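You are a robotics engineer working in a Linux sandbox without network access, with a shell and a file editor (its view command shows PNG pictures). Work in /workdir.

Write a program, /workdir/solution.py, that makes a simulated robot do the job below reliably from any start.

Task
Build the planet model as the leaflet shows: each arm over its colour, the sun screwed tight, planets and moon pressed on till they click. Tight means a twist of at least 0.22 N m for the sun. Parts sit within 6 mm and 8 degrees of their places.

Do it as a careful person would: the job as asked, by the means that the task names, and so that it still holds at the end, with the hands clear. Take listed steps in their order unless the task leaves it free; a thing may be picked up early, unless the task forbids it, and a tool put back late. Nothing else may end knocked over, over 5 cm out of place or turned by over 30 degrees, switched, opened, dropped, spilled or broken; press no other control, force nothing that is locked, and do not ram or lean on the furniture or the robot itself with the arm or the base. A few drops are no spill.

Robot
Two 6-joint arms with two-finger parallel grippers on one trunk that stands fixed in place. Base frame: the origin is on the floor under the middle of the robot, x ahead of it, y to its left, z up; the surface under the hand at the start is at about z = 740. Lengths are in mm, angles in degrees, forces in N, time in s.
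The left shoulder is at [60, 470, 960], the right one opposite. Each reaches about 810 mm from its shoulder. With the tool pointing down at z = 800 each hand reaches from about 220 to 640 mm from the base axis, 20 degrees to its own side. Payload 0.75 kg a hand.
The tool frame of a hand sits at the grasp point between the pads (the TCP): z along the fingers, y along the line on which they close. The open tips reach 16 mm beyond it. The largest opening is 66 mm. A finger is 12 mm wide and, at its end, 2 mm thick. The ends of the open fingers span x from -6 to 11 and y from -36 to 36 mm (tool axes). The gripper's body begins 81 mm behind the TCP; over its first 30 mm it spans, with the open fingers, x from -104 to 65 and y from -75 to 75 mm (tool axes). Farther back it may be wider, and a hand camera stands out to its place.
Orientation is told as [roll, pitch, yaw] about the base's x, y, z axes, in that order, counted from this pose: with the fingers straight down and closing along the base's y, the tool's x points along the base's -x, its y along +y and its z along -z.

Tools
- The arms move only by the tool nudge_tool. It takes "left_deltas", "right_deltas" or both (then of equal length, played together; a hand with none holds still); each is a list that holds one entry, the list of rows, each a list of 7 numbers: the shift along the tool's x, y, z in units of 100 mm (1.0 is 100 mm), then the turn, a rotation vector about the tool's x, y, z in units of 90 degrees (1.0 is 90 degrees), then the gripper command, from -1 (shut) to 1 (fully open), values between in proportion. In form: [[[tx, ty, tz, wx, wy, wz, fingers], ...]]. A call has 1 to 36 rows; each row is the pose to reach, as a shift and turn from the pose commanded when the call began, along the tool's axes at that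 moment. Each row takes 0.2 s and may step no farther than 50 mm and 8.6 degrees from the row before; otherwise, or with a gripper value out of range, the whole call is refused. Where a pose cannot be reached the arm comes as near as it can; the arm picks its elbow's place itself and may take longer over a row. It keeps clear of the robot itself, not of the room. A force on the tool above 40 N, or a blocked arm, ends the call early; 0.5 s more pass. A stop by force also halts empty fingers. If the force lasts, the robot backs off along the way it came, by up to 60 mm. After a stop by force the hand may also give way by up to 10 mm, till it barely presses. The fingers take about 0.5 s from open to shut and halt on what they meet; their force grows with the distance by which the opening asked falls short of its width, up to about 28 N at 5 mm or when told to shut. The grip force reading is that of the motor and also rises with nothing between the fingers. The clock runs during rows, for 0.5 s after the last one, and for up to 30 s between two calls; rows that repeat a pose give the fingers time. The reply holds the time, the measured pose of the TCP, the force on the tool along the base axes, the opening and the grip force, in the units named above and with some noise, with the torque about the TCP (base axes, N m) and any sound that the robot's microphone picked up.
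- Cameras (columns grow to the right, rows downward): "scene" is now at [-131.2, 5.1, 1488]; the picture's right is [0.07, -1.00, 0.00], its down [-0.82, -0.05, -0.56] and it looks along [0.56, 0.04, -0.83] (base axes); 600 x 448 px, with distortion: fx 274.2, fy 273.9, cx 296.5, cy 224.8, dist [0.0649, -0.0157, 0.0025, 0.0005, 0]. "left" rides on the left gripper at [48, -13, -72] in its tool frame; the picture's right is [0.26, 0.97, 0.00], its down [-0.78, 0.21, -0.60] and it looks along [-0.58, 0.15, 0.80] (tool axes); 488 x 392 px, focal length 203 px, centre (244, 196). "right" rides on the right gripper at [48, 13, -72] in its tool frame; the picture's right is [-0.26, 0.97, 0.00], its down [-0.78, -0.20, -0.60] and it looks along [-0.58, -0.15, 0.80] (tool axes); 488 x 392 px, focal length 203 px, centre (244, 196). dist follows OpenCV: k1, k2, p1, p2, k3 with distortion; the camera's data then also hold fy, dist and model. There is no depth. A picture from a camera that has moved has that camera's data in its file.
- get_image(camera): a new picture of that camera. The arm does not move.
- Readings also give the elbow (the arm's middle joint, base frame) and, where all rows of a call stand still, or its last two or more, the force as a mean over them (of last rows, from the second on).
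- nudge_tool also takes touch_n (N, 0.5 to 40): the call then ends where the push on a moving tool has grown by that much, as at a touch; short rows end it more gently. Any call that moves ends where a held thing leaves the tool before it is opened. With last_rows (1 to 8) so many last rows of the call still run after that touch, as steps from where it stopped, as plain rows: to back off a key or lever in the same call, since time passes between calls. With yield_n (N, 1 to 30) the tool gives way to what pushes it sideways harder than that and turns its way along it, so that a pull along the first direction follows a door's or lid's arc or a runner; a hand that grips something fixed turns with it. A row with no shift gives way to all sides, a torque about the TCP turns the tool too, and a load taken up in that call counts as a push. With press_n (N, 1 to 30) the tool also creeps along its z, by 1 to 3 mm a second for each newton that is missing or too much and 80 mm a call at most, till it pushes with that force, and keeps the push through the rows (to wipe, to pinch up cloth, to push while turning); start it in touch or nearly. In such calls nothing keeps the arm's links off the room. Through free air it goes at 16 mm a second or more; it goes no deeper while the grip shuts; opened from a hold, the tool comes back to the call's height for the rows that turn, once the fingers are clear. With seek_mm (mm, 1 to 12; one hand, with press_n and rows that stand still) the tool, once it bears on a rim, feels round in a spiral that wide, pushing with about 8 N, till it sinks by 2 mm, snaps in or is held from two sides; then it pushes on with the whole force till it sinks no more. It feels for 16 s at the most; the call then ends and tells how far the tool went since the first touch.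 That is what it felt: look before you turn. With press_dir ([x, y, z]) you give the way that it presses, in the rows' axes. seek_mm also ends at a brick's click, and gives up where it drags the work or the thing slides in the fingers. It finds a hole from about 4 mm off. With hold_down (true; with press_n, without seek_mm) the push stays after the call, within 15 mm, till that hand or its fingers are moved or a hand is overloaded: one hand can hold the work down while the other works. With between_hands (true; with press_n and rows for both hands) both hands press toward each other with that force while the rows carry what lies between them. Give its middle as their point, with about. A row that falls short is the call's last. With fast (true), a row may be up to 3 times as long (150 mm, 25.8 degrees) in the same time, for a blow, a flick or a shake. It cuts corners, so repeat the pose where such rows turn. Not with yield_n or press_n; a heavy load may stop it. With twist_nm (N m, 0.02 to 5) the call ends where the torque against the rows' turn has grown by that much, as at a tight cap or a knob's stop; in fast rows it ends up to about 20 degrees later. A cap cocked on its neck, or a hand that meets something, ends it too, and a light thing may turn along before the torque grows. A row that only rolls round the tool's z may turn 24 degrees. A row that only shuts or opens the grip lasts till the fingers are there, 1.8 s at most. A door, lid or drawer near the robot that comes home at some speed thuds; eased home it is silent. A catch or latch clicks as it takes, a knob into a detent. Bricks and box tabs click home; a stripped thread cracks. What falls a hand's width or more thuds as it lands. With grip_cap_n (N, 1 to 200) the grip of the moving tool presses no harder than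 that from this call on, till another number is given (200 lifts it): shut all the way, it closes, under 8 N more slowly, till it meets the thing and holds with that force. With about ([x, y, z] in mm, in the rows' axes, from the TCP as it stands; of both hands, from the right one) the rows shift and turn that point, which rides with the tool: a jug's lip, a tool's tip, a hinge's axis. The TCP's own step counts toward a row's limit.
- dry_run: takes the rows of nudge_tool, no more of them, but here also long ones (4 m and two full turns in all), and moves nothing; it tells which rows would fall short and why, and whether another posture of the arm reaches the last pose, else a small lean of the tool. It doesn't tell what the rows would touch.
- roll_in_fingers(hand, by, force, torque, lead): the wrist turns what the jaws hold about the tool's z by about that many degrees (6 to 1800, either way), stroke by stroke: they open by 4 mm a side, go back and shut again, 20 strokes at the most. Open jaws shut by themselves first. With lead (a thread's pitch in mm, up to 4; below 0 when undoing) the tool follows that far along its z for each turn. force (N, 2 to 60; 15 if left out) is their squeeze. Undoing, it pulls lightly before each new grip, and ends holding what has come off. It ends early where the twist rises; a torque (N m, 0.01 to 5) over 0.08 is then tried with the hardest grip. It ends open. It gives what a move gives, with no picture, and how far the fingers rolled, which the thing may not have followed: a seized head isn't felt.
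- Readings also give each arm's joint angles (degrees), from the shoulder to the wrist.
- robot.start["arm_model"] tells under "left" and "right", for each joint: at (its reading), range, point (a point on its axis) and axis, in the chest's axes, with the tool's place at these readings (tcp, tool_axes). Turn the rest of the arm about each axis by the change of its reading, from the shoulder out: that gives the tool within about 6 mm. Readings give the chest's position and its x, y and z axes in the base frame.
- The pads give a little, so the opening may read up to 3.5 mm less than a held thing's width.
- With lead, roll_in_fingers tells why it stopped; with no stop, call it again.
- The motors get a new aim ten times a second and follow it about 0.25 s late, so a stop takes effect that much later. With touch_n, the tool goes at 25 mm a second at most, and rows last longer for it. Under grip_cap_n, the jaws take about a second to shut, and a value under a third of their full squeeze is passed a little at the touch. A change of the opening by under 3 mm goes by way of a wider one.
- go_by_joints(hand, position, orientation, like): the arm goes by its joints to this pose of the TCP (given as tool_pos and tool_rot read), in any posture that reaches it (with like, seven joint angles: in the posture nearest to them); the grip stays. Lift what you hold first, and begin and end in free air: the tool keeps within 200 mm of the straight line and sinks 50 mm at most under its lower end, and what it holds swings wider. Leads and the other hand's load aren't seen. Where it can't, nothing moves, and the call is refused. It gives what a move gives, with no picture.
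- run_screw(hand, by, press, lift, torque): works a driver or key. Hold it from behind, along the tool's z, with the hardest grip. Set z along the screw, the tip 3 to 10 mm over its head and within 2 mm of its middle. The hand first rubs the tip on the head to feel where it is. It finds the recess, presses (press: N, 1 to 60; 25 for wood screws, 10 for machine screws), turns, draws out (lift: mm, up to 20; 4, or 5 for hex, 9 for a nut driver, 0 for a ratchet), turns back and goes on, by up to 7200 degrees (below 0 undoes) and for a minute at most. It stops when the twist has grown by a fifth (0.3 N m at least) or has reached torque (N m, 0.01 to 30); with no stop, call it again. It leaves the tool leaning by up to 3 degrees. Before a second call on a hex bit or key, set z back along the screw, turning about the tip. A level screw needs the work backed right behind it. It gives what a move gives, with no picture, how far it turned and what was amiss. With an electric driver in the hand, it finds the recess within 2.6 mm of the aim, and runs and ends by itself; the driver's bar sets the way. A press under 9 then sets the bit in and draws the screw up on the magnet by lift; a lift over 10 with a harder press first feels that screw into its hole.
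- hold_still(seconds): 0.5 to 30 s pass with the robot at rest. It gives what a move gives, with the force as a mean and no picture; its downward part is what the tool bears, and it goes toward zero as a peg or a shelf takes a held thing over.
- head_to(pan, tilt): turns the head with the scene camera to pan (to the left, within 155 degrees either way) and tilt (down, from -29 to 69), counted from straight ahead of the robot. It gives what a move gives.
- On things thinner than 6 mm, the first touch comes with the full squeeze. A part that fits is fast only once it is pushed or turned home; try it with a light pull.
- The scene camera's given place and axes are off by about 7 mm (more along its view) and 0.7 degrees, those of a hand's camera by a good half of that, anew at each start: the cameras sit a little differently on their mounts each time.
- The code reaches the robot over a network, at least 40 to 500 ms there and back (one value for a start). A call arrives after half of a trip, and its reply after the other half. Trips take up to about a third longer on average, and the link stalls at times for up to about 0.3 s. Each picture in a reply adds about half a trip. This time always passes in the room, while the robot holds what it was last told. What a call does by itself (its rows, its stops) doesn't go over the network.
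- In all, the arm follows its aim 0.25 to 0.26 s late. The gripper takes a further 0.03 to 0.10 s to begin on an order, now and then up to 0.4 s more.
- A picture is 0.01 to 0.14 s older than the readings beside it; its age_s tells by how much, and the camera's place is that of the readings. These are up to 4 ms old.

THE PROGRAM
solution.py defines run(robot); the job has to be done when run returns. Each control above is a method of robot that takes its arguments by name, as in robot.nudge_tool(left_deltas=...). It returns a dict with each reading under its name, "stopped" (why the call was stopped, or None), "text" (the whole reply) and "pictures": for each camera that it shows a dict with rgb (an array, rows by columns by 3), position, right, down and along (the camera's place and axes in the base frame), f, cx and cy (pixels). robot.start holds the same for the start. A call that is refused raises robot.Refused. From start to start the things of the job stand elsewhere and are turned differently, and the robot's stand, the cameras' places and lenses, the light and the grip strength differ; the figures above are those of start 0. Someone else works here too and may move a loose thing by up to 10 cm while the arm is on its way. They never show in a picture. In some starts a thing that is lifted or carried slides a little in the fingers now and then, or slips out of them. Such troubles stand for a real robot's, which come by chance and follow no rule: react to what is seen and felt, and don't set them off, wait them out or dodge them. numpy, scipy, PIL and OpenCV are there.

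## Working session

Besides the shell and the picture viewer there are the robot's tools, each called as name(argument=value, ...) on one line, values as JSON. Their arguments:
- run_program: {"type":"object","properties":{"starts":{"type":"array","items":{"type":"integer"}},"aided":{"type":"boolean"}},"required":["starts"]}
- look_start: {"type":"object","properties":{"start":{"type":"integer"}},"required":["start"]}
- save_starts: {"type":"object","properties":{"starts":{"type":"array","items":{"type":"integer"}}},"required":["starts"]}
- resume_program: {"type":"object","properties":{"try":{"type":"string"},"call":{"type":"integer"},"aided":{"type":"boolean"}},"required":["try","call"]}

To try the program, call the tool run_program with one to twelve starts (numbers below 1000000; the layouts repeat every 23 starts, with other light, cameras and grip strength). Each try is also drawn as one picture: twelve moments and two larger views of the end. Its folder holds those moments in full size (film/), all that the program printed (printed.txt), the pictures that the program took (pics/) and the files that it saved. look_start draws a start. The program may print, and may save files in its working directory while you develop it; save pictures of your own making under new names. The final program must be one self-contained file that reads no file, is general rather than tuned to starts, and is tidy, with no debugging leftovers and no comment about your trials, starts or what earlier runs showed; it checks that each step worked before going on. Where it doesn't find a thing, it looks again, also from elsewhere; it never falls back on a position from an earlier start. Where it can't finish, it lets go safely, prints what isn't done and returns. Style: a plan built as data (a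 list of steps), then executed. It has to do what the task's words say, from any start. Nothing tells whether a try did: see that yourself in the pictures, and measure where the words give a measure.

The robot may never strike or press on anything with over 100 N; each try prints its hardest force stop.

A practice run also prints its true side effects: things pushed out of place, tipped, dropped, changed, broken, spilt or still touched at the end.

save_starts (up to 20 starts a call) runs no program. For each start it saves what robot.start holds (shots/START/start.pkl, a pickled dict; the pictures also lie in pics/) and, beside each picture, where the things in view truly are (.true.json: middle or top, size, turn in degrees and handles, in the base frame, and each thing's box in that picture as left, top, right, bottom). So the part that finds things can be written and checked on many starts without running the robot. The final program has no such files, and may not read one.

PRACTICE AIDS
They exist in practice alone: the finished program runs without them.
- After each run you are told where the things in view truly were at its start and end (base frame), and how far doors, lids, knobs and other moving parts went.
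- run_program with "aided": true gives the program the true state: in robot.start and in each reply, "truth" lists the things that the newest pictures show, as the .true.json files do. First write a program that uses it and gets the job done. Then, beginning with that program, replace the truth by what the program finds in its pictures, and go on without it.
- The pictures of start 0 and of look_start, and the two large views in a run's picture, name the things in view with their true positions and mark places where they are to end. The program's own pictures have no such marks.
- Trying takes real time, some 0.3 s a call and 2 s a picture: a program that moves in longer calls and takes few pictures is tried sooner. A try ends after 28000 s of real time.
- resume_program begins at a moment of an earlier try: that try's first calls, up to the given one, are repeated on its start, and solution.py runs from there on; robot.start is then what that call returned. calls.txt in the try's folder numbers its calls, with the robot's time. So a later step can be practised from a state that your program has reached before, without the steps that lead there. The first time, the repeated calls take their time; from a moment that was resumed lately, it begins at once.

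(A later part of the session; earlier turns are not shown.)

```bash
cd /workdir; cat src/55_sight.py src/60_holds.py
```

```text
# ------------------------------------------------------------ seeing a part
# A paint is a few clusters of (redness, warmth, brightness): their middles, then their spreads.

PAINTS = {
    'wood': [(.121, .45, 4.8, .024, .05, .22), (.149, .52, 4.4, .023, .06, .35)],
    'yellow': [(-.048, .80, 4.9, .035, .12, .23), (-.114, 1.16, 4.4, .042, .15, .40)],
    'orange': [(.273, .60, 4.7, .034, .10, .23), (.270, .77, 4.5, .033, .08, .30),
               (.317, .94, 4.0, .052, .15, .31)],
    'red': [(.827, .53, 3.9, .132, .12, .34), (.729, .27, 4.5, .150, .06, .24)],
    'blue': [(-.065, -.03, 4.5, .177, .19, .46), (-.198, -.32, 4.4, .080, .06, .31)],
    'green': [(-.387, .44, 4.7, .070, .06, .25), (-.333, .57, 4.2, .160, .09, .31)],
    'grey': [(.096, .26, 4.2, .026, .07, .30), (.058, .12, 4.7, .018, .04, .26)],
    'white': [(.060, .19, 5.1, .017, .04, .24), (.079, .32, 4.5, .026, .06, .25)],
    'cream': [(.041, .35, 5.1, .015, .04, .25)],
    'brass': [(.020, .85, 4.5, .053, .11, .40), (.012, 1.46, 3.6, .055, .20, .23)],
    'gold': [(-.126, 1.46, 4.5, .098, .37, .42), (-.405, 2.32, 4.2, .100, .24, .25)],
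    'night': [(.063, -.18, 4.2, .028, .08, .21)],
}
TRAITS = np.array([[1, 0, 1 / 3], [-1.35, 1, 1 / 3], [.35, -1, 1 / 3]], 'f4')
CLUSTERS = np.vstack(list(PAINTS.values()))
CLUSTER_PAINT = np.array([name for name, clusters in PAINTS.items() for _ in clusters])
LOOK_ALIKE = ({'grey', 'white', 'cream'}, {'yellow', 'brass', 'gold'})


def likeness(rgb, paint):
    """From -1 for what is surely not this paint to 1 for what surely is."""
    traits = np.log(rgb + 6) @ TRAITS
    middles, weights = CLUSTERS[:, :3], 1 / (2.6 * CLUSTERS[:, 3:] ** 2)
    density = (np.concatenate([traits, -traits * traits], -1) @ np.c_[2 * weights * middles, weights].T.astype('f4')
               - ((weights * middles ** 2).sum(1) + np.log(CLUSTERS[:, 3:]).sum(1)).astype('f4'))
    kin = next((group for group in LOOK_ALIKE if paint in group), {paint})
    handicap = np.array([99 if name in kin else 2 * (name != 'wood') for name in CLUSTER_PAINT], 'f4')
    other = np.maximum((density - handicap).max(-1), -1)
    return np.tanh((density[..., CLUSTER_PAINT == paint].max(-1) - other) / 3)


def silhouettes(view, solids, pose):
    """For each solid in front of the camera: the corners of its outline, in space and in the picture."""
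    eye, shapes = pose.inverse()(view.pose.p), []
    for solid in solids:
        if np.isscalar(solid):
            near = min(solid / norm(eye), .9)
            solid = rim(solid * np.sqrt(1 - near ** 2), solid * near, 40) @ aligning(EZ, unit(eye)).T
        local = view.pose.inverse()(pose(solid))
        if local[:, 2].min() > 12:
            uv = local[:, :2] / local[:, 2:] * view.focal + view.centre
            order = cv2.convexHull(uv.astype('f4'), returnPoints=False)[:, 0]
            shapes.append((solid[order], uv[order], local[order, 2]))
    return shapes


def outline(view, part, pose):
    """Visible points of a part's outline: their places on it, outward normals, and which rim its bore."""
    shapes = silhouettes(view, part.solids, pose)
    bored = part.hole is not None and pose.inverse()(view.pose.p)[2] > part.hole[0, 2] + 20
    bores = silhouettes(view, [part.hole], pose) if bored else []
    rows = [np.zeros((0, 6))]
    for k, (corners, uv, depth) in enumerate(shapes + bores):
        sides = np.roll(uv, -1, 0) - uv
        lengths = norm(sides, axis=1)
        ends = np.cumsum(lengths)
        at = np.linspace(0, ends[-1], int(np.clip(ends[-1] / 2.5, 8, 70)), endpoint=False)
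        i = np.minimum(np.searchsorted(ends, at, 'right'), len(uv) - 1)
        j, share = (i + 1) % len(uv), 1 - (ends[i] - at) / np.maximum(lengths[i], 1e-6)
        spots = uv[i] + sides[i] * share[:, None]
        share = share * depth[i] / (share * depth[i] + (1 - share) * depth[j])
        points = corners[i] + (corners[j] - corners[i]) * share[:, None]
        keep, bore = view.shows(pose(points)), k >= len(shapes)
        for other in shapes[:k] + shapes[k + 1:] if not bore else []:
            normals = unit(np.roll(other[1], -1, 0) - other[1])[:, ::-1] * [1, -1]
            keep &= ((spots[:, None] - other[1]) * normals).sum(2).max(1) > 1.5
        normals = unit(sides[i])[:, ::-1] * ([-1, 1] if bore else [1, -1])
        rows.append(np.c_[points, normals, np.full(len(at), bore)][keep])
    rows = np.vstack(rows)
    return rows[:, :3], rows[:, 3:5], rows[:, 5] > 0


def own_colours(view, part, pose):
    """A likeness learnt from what the picture shows on the part and round about it."""
    mask = np.zeros(view.free.shape, 'u1')
    for solids, value in ((part.solids, 1), ([part.hole] * (part.kind == 'ring'), 0)):
        for _, uv, _ in silhouettes(view, solids, pose):
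            cv2.fillConvexPoly(mask, (uv * 8).astype('i4'), value, shift=3)
    inside, outside = (cv2.distanceTransform(area, cv2.DIST_L2, 3) for area in (mask, 1 - mask))
    samples = [np.log(view.raw[area & (view.free > 0)] * view.gain + 8)
               for area in ((inside > 2.5) & (inside < 12), (outside > 4) & (outside < 14))]
    if min(map(len, samples)) < 20:
        return None
    trees = [KDTree(colours[::1 + len(colours) // 400] @ TRAITS * [3, 2, 1]) for colours in samples]

    def judge(rgb):
        own, other = (tree.query(np.log(rgb + 8) @ TRAITS * [3, 2, 1], 12)[0].mean(-1) for tree in trees)
        return np.tanh(np.log((other + .03) / (own + .03)))
    return judge


def trace_part(view, part, pose, reach, judge):
    """Looks for the part's edge within reach (mm) of its outline: points, normals, offsets, success."""
    points, normals, bore = outline(view, part, pose)
    if not len(points):
        return points, normals, np.zeros(0), bore
    width = np.clip(round(reach * view.focal[0] / norm(pose.p - view.pose.p)), 2, 14)
    steps, row = np.arange(-width - 3, width + 3.01, .5), np.arange(len(points))[:, None]
    lines = view.project(pose(points))[:, None] + normals[:, None] * steps[:, None]
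    strip = sum(view.colours(lines + normals[:, None, ::-1] * [k, -k]) for k in (-.8, 0, .8)) / 3
    level = judge(strip) if judge else likeness(strip, part.paint)
    level = np.where(bore[:, None], 3 * np.log(strip.sum(2) + 20), level)
    level[sample(view.free, lines, cv2.INTER_NEAREST) == 0] = np.nan
    step = sum(level[:, 6 - k:-6 - k] - level[:, 6 + k:len(steps) - 6 + k] for k in (2, 4, 6)) / 3
    step = np.nan_to_num(step) * (1 - .3 * (steps[6:-6] / width) ** 2)
    window = step.argmax(1)[:, None] + np.arange(3, 10)
    sharp = (norm(strip[row, window + 1] - strip[row, window - 1], axis=2) + 1e-3) ** 4
    return points, normals, (sharp * steps[window]).sum(1) / sharp.sum(1), step.max(1) > .6


OUTLINE_BIAS = .4       # pixels by which a whole outline may seem wider or narrower than it is


def refit(part, pose, views, spread, reaches=(7, 4, 2, 1.2), judge=None, axes=np.eye(3)):
    """Fits a part's pose to its outline; spread tells how far it may shift along the axes, and turn.

    Returns the pose and the share of its visible outline that agrees with the pictures.
    """
    scale, start = np.r_[spread[:3], rad(spread[3:])], pose
    x, agreement = np.zeros(6), 0

    def placed(x):
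        return Pose(start.p + axes @ (x * scale)[:3], turn((x * scale)[3:]) @ start.R)

    for reach in reaches:
        slopes, gaps, count = [], [], 12
        for view in views:
            points, normals, offsets, good = trace_part(view, part, pose, reach, judge)
            here = view.project(pose(points[good]))
            slopes.append(np.transpose([((view.project(placed(x + d / 100)(points[good])) - here)
                                         * normals[good]).sum(1) * 100 for d in np.eye(6)]))
            gaps.append(offsets[good])
            count += len(points)
        if sum(map(len, gaps)) < 8:
            return start, 0
        gaps, change = np.concatenate(gaps), np.zeros(7)
        slopes = np.c_[np.vstack(slopes), np.full(len(gaps), OUTLINE_BIAS)]
        for size in np.geomspace(2 * reach, .5 + reach / 6, 6):
            weighted = slopes.T / (1 + ((gaps - slopes @ change) / size) ** 2) ** 2 * 40 / (40 + len(gaps))
            change = np.linalg.solve(weighted @ slopes + np.eye(7), weighted @ gaps - np.r_[x, 0])
        x = x + change[:6]
        pose, agreement = placed(x), (abs(gaps - slopes @ change) < 1.1).sum() / count
    return pose, agreement


def fit_held(part, held, view, doubt):
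    """Fits a part in the fingers, in the tool's frame: where it was, or where it has slid to.

    It may be turned by about doubt degrees.  One picture tells little of how far away it is.
    """
    view, fall = view.riding(view.tool), aligning(EZ, unit(view.tool.R[2] * [-1, 0, -1]))
    fits, ray = [], aligning(EZ, unit(held.p - view.pose.p))
    for pose in (held, refit(part, held, [view], [2, .5, 5, doubt, 10, doubt], (8, 6, 4, 2), None, fall)[0]):
        for _ in range(2):
            pose, merit = refit(part, pose, [view], [1.5, .8, .25, doubt, 1 + doubt, doubt], (3, 2, 1.2),
                                own_colours(view, part, pose), ray)
        fits.append((pose, merit))
    return fits[int(fits[1][1] > fits[0][1] + .08)]


def pin_edges(view, top):
    """Points on the outline of a pin's rod, stud and flange, and the outline's direction there."""
    across = unit(np.cross(top - view.pose.p, EZ))
    rows = [(side * radius, 0, z, 0, 0, 1) for side in (-1, 1)
            for radius, heights in ((2.9, np.arange(-45, -13, 1.5)), (2, np.arange(-5, -1, .7))) for z in heights]
    rows += [(x, y, -STUD - 1.2 * (y < 0), -y, x, 0) for x, y, _ in rim(4.6, 0, 30) if y < 0 or abs(x) > 2.3]
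    rows = np.reshape(rows, (-1, 2, 3)) @ [across, np.cross(EZ, across), EZ]
    return top + rows[:, 0], rows[:, 1]


def find_pin(views, top, reach):
    """Where the top of a bright metal pin is, and how well its edges stand out from what is near."""
    def strength(shifts):
        total = 0
        for view in views:
            points, along = pin_edges(view, top)
            across = .6 * unit(view.project(points + along / 10) - view.project(points))[:, ::-1] * [1, -1]
            uv = view.project(points + shifts[:, None])
            step = norm(np.log(view.colours(uv + across) + 20) - np.log(view.colours(uv - across) + 20), axis=2)
            total += np.tanh(step / .25) @ view.shows(points) / len(points)
        return total / len(views)

    coarse = table_grid(-reach, reach + .1, -reach, reach + .1, .5, 0).reshape(-1, 3)
    about = strength(coarse)
    fine = coarse[about.argmax()] + np.mgrid[-1:1.1:.2, -1:1.1:.2, -1:1.1:.25].reshape(3, -1).T
    close = strength(fine) - .02 * fine[:, 2] ** 2
    return top + fine[close.argmax()], close.max() - np.median(about)


WORK_AREA = (220, 880, -660, 660)


def best_views(views, part, pose, count=4):
    """The views that show the most of a part, from nearest."""
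    points = pose(np.vstack([part.spots, rim(part.radius, 0, 8)]))
    merits = np.array([view.shows(points).mean() ** 2 / norm(pose.p - view.pose.p) for view in views])
    return [views[i] for i in np.argsort(-merits)[:count] if merits[i] > .45 * merits.max() > 0]


def overhead(views, grid, measure):
    """The mean of measure(view, pixels) over a level grid, the nearer views counting more."""
    total, weights = np.zeros(grid.shape[:2], 'f4'), np.full(grid.shape[:2], .03, 'f4')
    for view in views:
        coarse = grid[::8, ::8]
        rows, columns = np.nonzero(view.shows(coarse) & (norm(coarse - view.pose.p, axis=2) < 460))
        if len(rows):
            patch = np.s_[8 * rows.min():8 * rows.max() + 8, 8 * columns.min():8 * columns.max() + 8]
            distance = norm(grid[patch] - view.pose.p, axis=2)
            weight = view.shows(grid[patch]) * (view.pose.p[2] - grid[0, 0, 2]) * 200 ** 2 / distance ** 3
            total[patch] += weight * measure(view, view.project(grid[patch]))
            weights[patch] += weight
    return total / weights


def best_matches(evidence, grid, stencils, count):
    """The best places and yaws for some stencils, given as (yaw, picture) and centred on the origin."""
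    scores = np.array([cv2.filter2D(evidence, -1, stencil, borderType=cv2.BORDER_CONSTANT)
                       for _, stencil in stencils])
    score, found = scores.max(0), []
    for _ in range(count):
        at = np.unravel_index(score.argmax(), score.shape)
        found.append(Pose(grid[at], rot_z(stencils[scores[(..., *at)].argmax()][0])))
        score[norm(grid - grid[at], axis=2) < 14] = -9
    return found


def footprint(part, yaw):
    """A stencil of 2 mm cells: plus on the part as seen from above, minus on a band about it."""
    shapes = [rim(part.radius, 0)] if part.foot else [solid @ rot_z(yaw).T for solid in part.solids]
    half = int(max(norm(shape[:, :2], axis=1).max() for shape in shapes) / 2) + 12
    inside = np.zeros((2 * half + 1,) * 2, 'u1')
    for shape in shapes:
        cv2.fillConvexPoly(inside, cv2.convexHull(np.round(shape[:, :2] / 2 + half).astype('i4')), 1)
    away = 2 * cv2.distanceTransform(1 - inside, cv2.DIST_L2, 5)
    band = (away > 2 + part.radius / 4) & (away < 7 + part.radius / 2)
    if part.kind == 'ring':
        cv2.circle(inside, (half, half), 8, 0, -1)
    return (inside / inside.sum() - band / band.sum()).astype('f4')


def guesses(part, views, area, taken):
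    """Likely poses of a part in an area of the table, away from the balls that are taken."""
    height = {'arm': 7, 'collar': 11, 'ring': 17}.get(part.kind, part.foot)
    grid = table_grid(*area, 2, TABLE + height)
    evidence = overhead(views, grid, lambda view, uv: likeness(view.colours(uv), part.paint) + 1)
    for x, y, _, radius in taken:
        at = np.round((np.array([x, y]) - grid[0, 0, :2]) / 2).astype(int)
        cv2.circle(evidence, at.tolist(), int(radius / 2 + 2), 0, -1)
    yaws = rad(np.arange(0, 360, 4)) if part.kind == 'arm' else [0]
    found = best_matches(evidence, grid, [(yaw, footprint(part, yaw)) for yaw in yaws], 4)
    return [pose - EZ * {'arm': 4, 'collar': 8, 'ring': 2}.get(part.kind, 0) for pose in found]


def painted(view, part, pose):
    """How much of a ball's paint shows where its socket and ledge would stick out, in pixels."""
    mask = np.zeros(view.free.shape, 'u1')
    for solids, value in ((part.solids[1:], 1), (part.solids[:1], 0)):
        for _, uv, _ in silhouettes(view, solids, pose):
            cv2.fillConvexPoly(mask, (uv * 8).astype('i4'), value, shift=3)
    return likeness(view.raw[(mask & view.free) > 0] * view.gain, part.paint).sum()


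def lying_pose(part, centre, views):
    """The pose on its side in which a ball shows the most socket, and how much more than upright."""
    poses = [Pose(centre, rot_z(yaw) @ rot_y(tilt)) for yaw in rad(np.arange(0, 360, 10))
             for tilt, _ in part.rests]
    scores = [sum(painted(view, part, pose) for view in views) for pose in [Pose(centre)] + poses]
    return poses[np.argmax(scores[1:])], max(scores[1:]) - scores[0]


def examine(part, guess, views, ground, rise=5.):
    """Fits a part that rests on the ground, about rise off a guess; returns its pose and how well it fits."""
    def judged(pose, merit):
        floors = ground(pose.p + rim(part.radius / 2, 0, 8))
        above = pose.p[2] - (part.radius if part.foot and pose.tilt > 0 else part.foot)
        amiss = max(floors.min() - above, above - floors.max(), 0) - 2
        return pose, merit - np.clip(.03 * amiss, 0, .3)

    views, shift = best_views(views, part, guess), [10, 10, rise]
    if not views:
        return guess, 0
    turning = [0, 0, 8 * (part.kind == 'arm')]
    fits = [judged(*refit(part, guess, views, shift + turning, (9, 6, 4, 2, 1.2)))]
    if part.foot and fits[0][1] > .1:
        lying, gain = lying_pose(part, fits[0][0].p, views)
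        lying, merit = judged(*refit(part, lying, views, shift + [1.5, 1.5, 15], (5, 3, 2, 1.2)))
        fits.append((lying, merit + .03 * np.tanh(gain / 20 - 1)))
    return max(fits, key=lambda fit: fit[1])


def find_boards(views):
    """The poses of the two parts boards, by their rims and their paler wood."""
    def ridges(view, uv):
        light = np.log(view.colours(uv).sum(2) + 20)
        return np.minimum(abs(cv2.GaussianBlur(light, (0, 0), .7) - cv2.GaussianBlur(light, (0, 0), 2.5)), .06)

    grid, poses = table_grid(*WORK_AREA, 2, TABLE + BOARD), []
    evidence, cells = overhead(views, grid, ridges), table_grid(-160, 161, -160, 161, 2, 0)
    for (size, _), side in zip(BOARDS, (1, -1)):
        stencils = []
        for yaw in rad(np.arange(-10, 10.1)):
            out = (abs(cells @ rot_z(yaw))[..., :2] - size).max(2)
            edge, beside = abs(out + 2) < 5, (abs(out + 2) > 8) & (abs(out + 2) < 16)
            stencils.append((yaw, (edge / edge.sum() - beside / beside.sum()).astype('f4')))
        poses += best_matches(evidence * (side * grid[..., 1] > 0), grid, stencils, 1)
    return [pose - EZ * BOARD for pose in poses]


def board_ground(poses):
    ground = Floor()
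    for pose, ((x, y), _) in zip(poses, BOARDS):
        ground.lay(pose(box((-x, x), (-y, y), (BOARD,))))
    ground.lay(poses[1](rim(16, RING_STAND)))
    return ground


# ------------------------------------------------------ ways to hold a part

TIP = 16.3
SPINS = [Pose(R=rot_z(a)) for a in rad(np.arange(0, 360, 15))]


@dataclass
class Hold:
    """The tool's pose in a part's frame, the width that it grips and its opening on the way in."""
    tool: Pose
    width: float
    opening: float
    cost: float = 0

    def spun(self, spin):
        return replace(self, tool=spin @ self.tool)


def hold_at(point, azimuth, lean, overlap, width, play, cost, middle=PAD_MIDDLE):
    R = leaning(azimuth, lean)
    return Hold(Pose(point - R @ [middle, 0, TIP - overlap], R), width, min(width + play, FULL_OPENING), cost)


def clears_socket(part, hold):
    x, y, z = hold.tool.inverse()(part.balls[1, :3])
    return depth_outside(np.array([x, abs(y) - part.radius, z]), FINGER[0]) > part.balls[1, 3] + 1


def holds(part, for_fitting, tight):
    """Groups of holds; those of a group differ only by a spin that leaves the part's shape as it is.

    Tight holds are shallower and open less, for parts in narrow places.
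    """
    groups, play = [], 9 if tight else 14
    for lean in rad(np.arange(-45 * part.lying, 76, 3.75 if tight else 7.5)):
        cost, overlap = (lean / .7) ** 2, max((5 - 5 * np.sin(lean)) / np.cos(lean), 1.5)
        if part.kind == 'arm':
            azimuths = (30, 150, -30, -150) + (90, -90) * (tight and not for_fitting)
            groups += [[hold_at(EZ * (8 + 3 * tight), azimuth, lean, overlap, HUB_FLATS, play, cost)]
                       for azimuth in rad(azimuths)]
            continue
        if part.kind == 'collar':
            hold = hold_at(EZ * (9 + 3 * tight), 0, lean, overlap + 1, 22, play, cost)
        elif part.kind == 'ring':
            hold = hold_at(EZ * 2, 0, lean, 5, 58, play, cost)
        elif part.kind == 'sun':
            if for_fitting and lean > 0:
                continue
            hold = hold_at(np.zeros(3), 0, lean, 9, 50, play + 2, cost, 0 if for_fitting else PAD_MIDDLE)
        else:
            overlap = min(8, part.radius - 2) * (.5 if tight else .75 if part.lying else 1)
            width = 2 * max(part.radius, *(solid[:, 0].max() for solid in part.solids[1:]))
            hold = hold_at(np.zeros(3), 0, lean, overlap, width, play, (2 * lean - .6) ** 2 * for_fitting,
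                           PAD_MIDDLE + 2.5 * (tight and lean > .7))
        groups.append([hold.spun(spin) for spin in SPINS])
        if tight and part.lying:
            level = [other.spun(Pose(R=part.pose.R.T)) for other in groups[-1]]
            groups.append([other for other in level if clears_socket(part, other)])
    return groups


def effort(arm, room, tool, opening, rises=(0, 12, 30, 60)):
    """How awkward it is to come down to a tool pose; infinite where the arm cannot."""
    qs = [arm.reach(tool)]
    if qs[0] is None:
        return np.inf
    floor, things = room.hand_gaps(tool, opening)
    for rise in rises[1:]:
        if min(floor, things - 1) < .5 or arm.reach(tool + EZ * rise) is None:
            return np.inf
        things = min(things, room.hand_gaps(tool + EZ * rise, opening)[1])
    low = min(floor, (tool(BODY_POINTS)[:, 2] - room.floor(tool(BODY_POINTS))).min() / 4)
    q = qs[0]
    return (np.inf if min(low, things - 1) < .5 else
            6 / things + .7 / low + (q[3] / 1.1) ** 2 + (.38 / q[4]) ** 3 + (q[5] / 2.4) ** 4
            + max(arm.stretch(tool) - WRIST_REACH, 0) / 2 + 4 * max(deg(q[1]) - 67.5, 0) ** 2)


def cheapest(options):
    return min(options, key=lambda option: option[0], default=(np.inf, None))


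def best_target(arm, room, part, hold, targets):
    """The best of some (cost, pose) for a held part; a round one may be spun about the vertical.

    A planet that is to stay lying is best stood up next if its socket points away from the arm.
    """
    poses = [(cost + 4 * unit((pose.p - arm.base.p) * [1, 1, 0]) @ spin.R @ pose.R[:, 2], Pose(pose.p, spin.R @ pose.R))
             for cost, pose in targets for spin in (SPINS[:1] if part.kind == 'arm' else SPINS)]
    return cheapest((cost + effort(arm, room, pose @ hold.tool, hold.width + 8), pose) for cost, pose in poses)


def plan_transfer(arms, room, part, targets, for_fitting, tight):
    """The best (cost, arm, hold, target) to take a part from where it is to one of some (cost, pose)."""
    plans = []
    for arm in arms:
        for group in holds(part, for_fitting, tight):
            cost, hold = cheapest((effort(arm, room, part.pose @ hold.tool, hold.opening), hold) for hold in group)
            if cost < np.inf:
                more, target = best_target(arm, room, part, hold, targets(arm))
                plans.append((cost + more + hold.cost, arm, hold, target))
    return cheapest(plans)
```

```bash
cd /workdir; cat src/70_shop.py src/90_plan.py
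```

```text
# ----------------------------------------------------------- the work place

PARKED = {'left': rad([10, -25, 115, 0, 85, 0]), 'right': rad([-10, -25, 115, 0, 85, 0])}
SURVEY = ((660, 70), (660, 260), (660, 450), (480, 480), (480, 280), (300, 480), (300, 280), (320, 60))
DECK = (box((0, 183), (-800, 800), (838,)), box((0, 168), (350, 800), (1000,)), box((0, 168), (-800, -350), (1000,)))
GOOD_FIT = .45


class Workshop:
    """What is known of the table, and the moves and looks that keep it so."""

    def __init__(self, robot):
        self.robot = robot
        self.arms = [Arm(robot, side) for side in SHOULDER]
        self.parts = make_parts()
        self.dial = None
        self.ground = Floor()
        self.clutter = self.ground.height + 125
        self.pegs = np.zeros((0, 4))
        self.views, self.sightings, self.dial_places = [], [], []
        self.working = None
        self.missed = set()

    # ---- moving

    def room(self, without=None):
        floor = self.ground.under(self.clutter)
        floor.lay(self.dial(rim(102, 0, 40)))
        for block in DECK:
            floor.lay(block)
        balls = [self.pegs] + [part.placed_balls() for part in self.parts.values()
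                               if part.pose and part is not without]
        if without is not self.dial:
            balls.append(self.dial.carry(beads(EZ * 10, EZ * (STUD_TOP - 5), 5.8)))
        return Room(floor, np.vstack(balls + [[[0, 0, 0, 1]]]))

    def travel(self, arm, goal, hold=2):
        """Takes a hand, with what it holds, over everything to a joint vector."""
        if self.working not in (None, arm):
            self.park()
        self.working = arm
        balls = arm.load.placed_balls(arm.held) if arm.load else None
        for stop in [PARKED[arm.side]] * arm.lost + [goal]:
            legs = self.room(arm.load).route(arm, arm.q, stop, max(arm.opening, arm.width), balls)
            arm.follow(legs, hold=hold, step=30 if arm.load else 44)
            if arm.lost:
                arm.resume()
        astray = abs(arm.q - goal)[:4].max()
        arm.lost = bool(astray > rad(12) or astray > rad(2.5) and norm(arm.tool.p - arm.forward(goal).p) > 18)
        if arm.lost:
            raise Trouble(f'the {arm.side} hand did not get where it was sent')

    def park(self):
        if self.working:
            self.travel(self.working, PARKED[self.working.side], hold=0)
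            self.working = None

    # ---- looking

    def vantages(self, arm, at, distances, leans, swings=(0,), rolls=(0,)):
        """Free joint vectors from which the hand's camera looks at a point."""
        room, toward = self.room(), bearing(at - arm.base.p)
        turns = [leaning(toward + swing, lean) @ rot_z(roll)
                 for lean in rad(leans) for swing in rad(swings) for roll in rad(rolls)]
        qs = [arm.reach(Pose(at - R @ [20, 0, distance], R), True) for distance in distances for R in turns]
        return [q for q in qs if q is not None and room.clearance(arm, q, FULL_OPENING) > 25]

    def look(self, arm, q):
        if not arm.load:
            arm.opening = FULL_OPENING
        self.travel(arm, q)
        return self.review(arm.view())

    def review(self, view):
        """Notes the loose parts in whose place a view shows bare wood."""
        for part in self.parts.values():
            if part.pose and not part.fitted and part is not view.arm.load:
                spots = part.pose(part.spots)
                points = spots[view.shows(spots) & (norm(spots - view.pose.p, axis=1) < 330)]
                colours = view.colours(view.project(points)[None])[0] if len(points) else np.zeros((0, 3))
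                bare = (likeness(colours, 'wood') > .2) & (likeness(colours, part.paint) < -.8)
                if bare.sum() > .4 * len(spots) and bare.mean() > .7:
                    log('missed', part.name, truth_gap(self, part))
                    self.missed.add(part)
        return view

    def find_dial(self):
        """Finds the dial with the head's camera, and the big things about it."""
        for pan, tilt in ((0, 48), (15, 56), (-15, 56), (0, 64)):
            self.robot.head_to(pan=pan, tilt=tilt)
            scene = View(self.robot.get_image(camera='scene')['pictures']['scene'])
            dial, match = spot_dial(scene, [500, 0], 260, rad(np.arange(0, 360, 8)))
            if match > .55:
                self.dial, _ = fit_dial(scene, dial, True)
                return scene
        raise Trouble('the star dial is not to be seen')

    def sight_dial(self, arm, count, distances):
        """Looks at the dial from very different postures, as sightings for the calibration."""
        options = self.vantages(arm, self.dial.p, distances, (0, 12, 25, 40, 55), (-50, -25, 0, 25, 50),
                                range(-150, 151, 50))
        chosen = [min(options, key=lambda q: norm((q - arm.q) * JOINT_SCALE))]
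        while len(chosen) < count:
            chosen.append(max(options, key=lambda q: min(norm((q - c) * [1, 1, 1, .6, 1, .5]) for c in chosen)))
        for q in sorted(chosen, key=lambda q: q[5]):
            view = self.look(arm, q)
            self.views.append(view)
            dial, _ = spot_dial(view, self.dial.p, 130, self.dial.yaw + rad(np.arange(-12, 13, 4)))
            dial, count = fit_dial(view, dial, False)
            if count > 100:
                self.sightings.append((view, view.pose.inverse() @ dial, len(self.dial_places) - 1))

    def recalibrate(self):
        self.dial_places, gaps = calibrate(self.arms, self.sightings, self.dial_places)
        self.dial = self.dial_places[-1]
        for view in self.views:
            view.locate()
        log('calibrated', len(gaps), gaps.std(0) * [.4, .4, .4, .15, .15, .15], self.dial.p, deg(self.dial.yaw))

    def sweep(self, arm):
        """Looks over the arm's half of the table."""
        for x, y in SURVEY:
            at = np.array([x, y if arm.side == 'left' else -y, TABLE + 10])
            options = (q for lean in range(0, 61, 12) for q in self.vantages(arm, at, (160, 220, 280), (lean,)))
            q = next(options, None)
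            if q is not None:
                self.views.append(self.look(arm, q))

    def identify(self, wanted, views, area=WORK_AREA):
        """Finds these parts in some views; where two would share a place, the better fit has it."""
        for part in wanted:
            part.pose = None
        for batch in ([p for p in wanted if p.kind == 'arm'], [p for p in wanted if p.kind != 'arm']):
            known = [p.placed_balls()[p.balls[:, 2] < 8] for p in self.parts.values() if p.pose]
            taken = np.vstack([[[*self.dial.p, 98]]] + known)
            fits = [(*examine(part, guess, views, self.ground), part)
                    for part in batch for guess in guesses(part, views, area, taken)]
            for pose, merit, part in sorted(fits, key=lambda fit: -fit[1]):
                if merit > .35 and not part.pose and all(
                        norm(pose.p - other.pose.p) > .8 * (part.radius + other.radius)
                        for other in self.parts.values() if other.pose):
                    part.pose = pose
                    log('found', part.name, pose.p, deg([pose.yaw, pose.tilt]), round(merit, 2), truth_gap(self, part))

    def survey(self):
        for arm in self.arms:
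            arm.follow([PARKED[arm.side]])
        scene = self.find_dial()
        self.clutter = np.maximum(self.clutter, clutter_heights(scene, self.ground, self.dial))
        self.dial_places, seen = [self.dial], self.dial
        for arm in self.arms:
            self.sight_dial(arm, 9, (160, 220, 280))
            self.sweep(arm)
        self.recalibrate()
        scene.pose = self.dial @ seen.inverse() @ scene.pose
        boards = find_boards(self.views)
        self.ground = board_ground(boards)
        self.pegs = np.vstack([pose.carry(pegs) for pose, (_, pegs) in zip(boards, BOARDS)])
        self.identify(list(self.parts.values()), self.views)
        self.missed.clear()
        self.clutter = clutter_heights(scene, self.ground, self.dial)
        for part in self.parts.values():
            self.trim_clutter(part)

    def trim_clutter(self, part):
        """What the head's camera took for clutter close to a part is the part itself."""
        if part.pose:
            grid = self.ground.grid[..., :2]
            away = np.min([norm(grid - ball[:2], axis=2) - ball[3] for ball in part.placed_balls()[::3]], 0)
            self.clutter = np.minimum(self.clutter, TABLE + np.maximum(away - 28, 0) ** 1.3)

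    def search(self, part):
        """Looks for a part that is not where it was: round that place first, then everywhere."""
        last = part.pose.p if part.pose else None
        if last is not None:
            arm, views = min(self.arms, key=lambda arm: norm(arm.base.p - last)), []
            for spot in [np.zeros(3), *rim(85, 0, 5)]:
                at = np.array([*(last + spot)[:2], TABLE + 10])
                options = (q for lean in range(0, 61, 12) for q in self.vantages(arm, at, (160, 220, 280), (lean,)))
                views += [self.look(arm, q) for q in islice(options, 1)]
            self.identify([part], views, (last[0] - 220, last[0] + 220, last[1] - 220, last[1] + 220))
        if not part.pose:
            self.views = []
            for arm in self.arms:
                self.sweep(arm)
            self.identify([part], self.views)
        self.missed.discard(part)
        if not part.pose:
            raise Trouble(f'the {part.name} is not to be found')
        self.trim_clutter(part)

    def find_missed(self):
        for part in [part for part in self.parts.values() if part in self.missed]:
            self.search(part)

    def side_view(self, arm, part, tool):
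        """A view of a part from above and beside the tool pose that is to grip it."""
        room, options = self.room(), []
        points = part.pose(np.vstack([part.spots, rim(part.radius + 8, 0, 8)]))
        for shift in np.vstack([rim(55, 65, 8), rim(35, 85, 8), [[0, 0, 60]]]):
            q, preview = arm.reach(tool + shift, True), copy(arm.last_view)
            if q is not None and room.clearance(arm, q, FULL_OPENING) > 12:
                preview.pose = (tool + shift) @ arm.mount
                rays = unit(np.array([preview.pose.p, (tool @ arm.mount).p + EZ * 25]) - part.pose.p)
                options.append((-preview.shows(points).mean() ** 2 * (.1 + norm(rays[0] - rays[1])), q))
        return [self.look(arm, cheapest(options)[1])] if options else []


# ------------------------------------------------------------------ the plan

PLAN = [
    ('find the dial and the parts', Builder.survey, ()),
    ("clear the dial's way", Builder.clear_the_way, ()),
    ('slide the dial within reach', Builder.slide_dial, ()),
    *((f'put on the {colour} arm', Builder.thread_on, (colour + ' arm', level, colour))
      for level, colour in enumerate(('yellow', 'orange', 'red', 'blue', 'green', 'grey'))),
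    ('put on the brass collar', Builder.thread_on, ('brass collar', 6)),
    ('screw the sun tight', Builder.screw_on, ('sun',)),
    ('press on the green planet', Builder.press_on, ('green planet', 'green')),
    ('press on the grey planet', Builder.press_on, ('grey planet', 'grey')),
    ('press on the moon', Builder.press_on, ('white moon', 'blue', 1)),
    ('press on the blue planet', Builder.press_on, ('blue planet', 'blue')),
    ('press on the yellow planet', Builder.press_on, ('yellow planet', 'yellow')),
    ('press on the orange planet', Builder.press_on, ('orange planet', 'orange')),
    ('press on the red planet', Builder.press_on, ('red planet', 'red')),
    ('lay the ring on the yellow planet', Builder.lay_on, ('planet ring', 'yellow planet')),
    ('take the hands clear', Builder.park, ()),
]
ATTEMPTS = 4


def carry_out(builder, words, action, arguments):
    """Tries a step until it has worked; tells whether it has."""
    for _ in range(ATTEMPTS):
        try:
            action(builder, *arguments)
            return True
        except (Trouble, builder.robot.Refused) as trouble:
            print(f'While trying to {words}: {trouble}.')
            log('TROUBLE', trouble, 'call', builder.robot.n)
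        for _ in range(ATTEMPTS):
            try:
                builder.recover()
                break
            except (Trouble, builder.robot.Refused) as trouble:
                print(f'While recovering: {trouble}.')
                log('TROUBLE', trouble, 'call', builder.robot.n)
    return False


def run(robot, builder=None, first=0):
    builder = builder or Builder(robot)
    for k, step in list(enumerate(PLAN))[first:]:
        if not carry_out(builder, *step):
            print('Not done: ' + '; '.join(words for words, _, _ in PLAN[k:-1]) + '.')
            carry_out(builder, *PLAN[-1])
            return
        checkpoint(builder, f'step {k}')
    print('Not sure: ' + '; '.join(builder.doubts) + '.' if builder.doubts else 'The planet model is built.')
```

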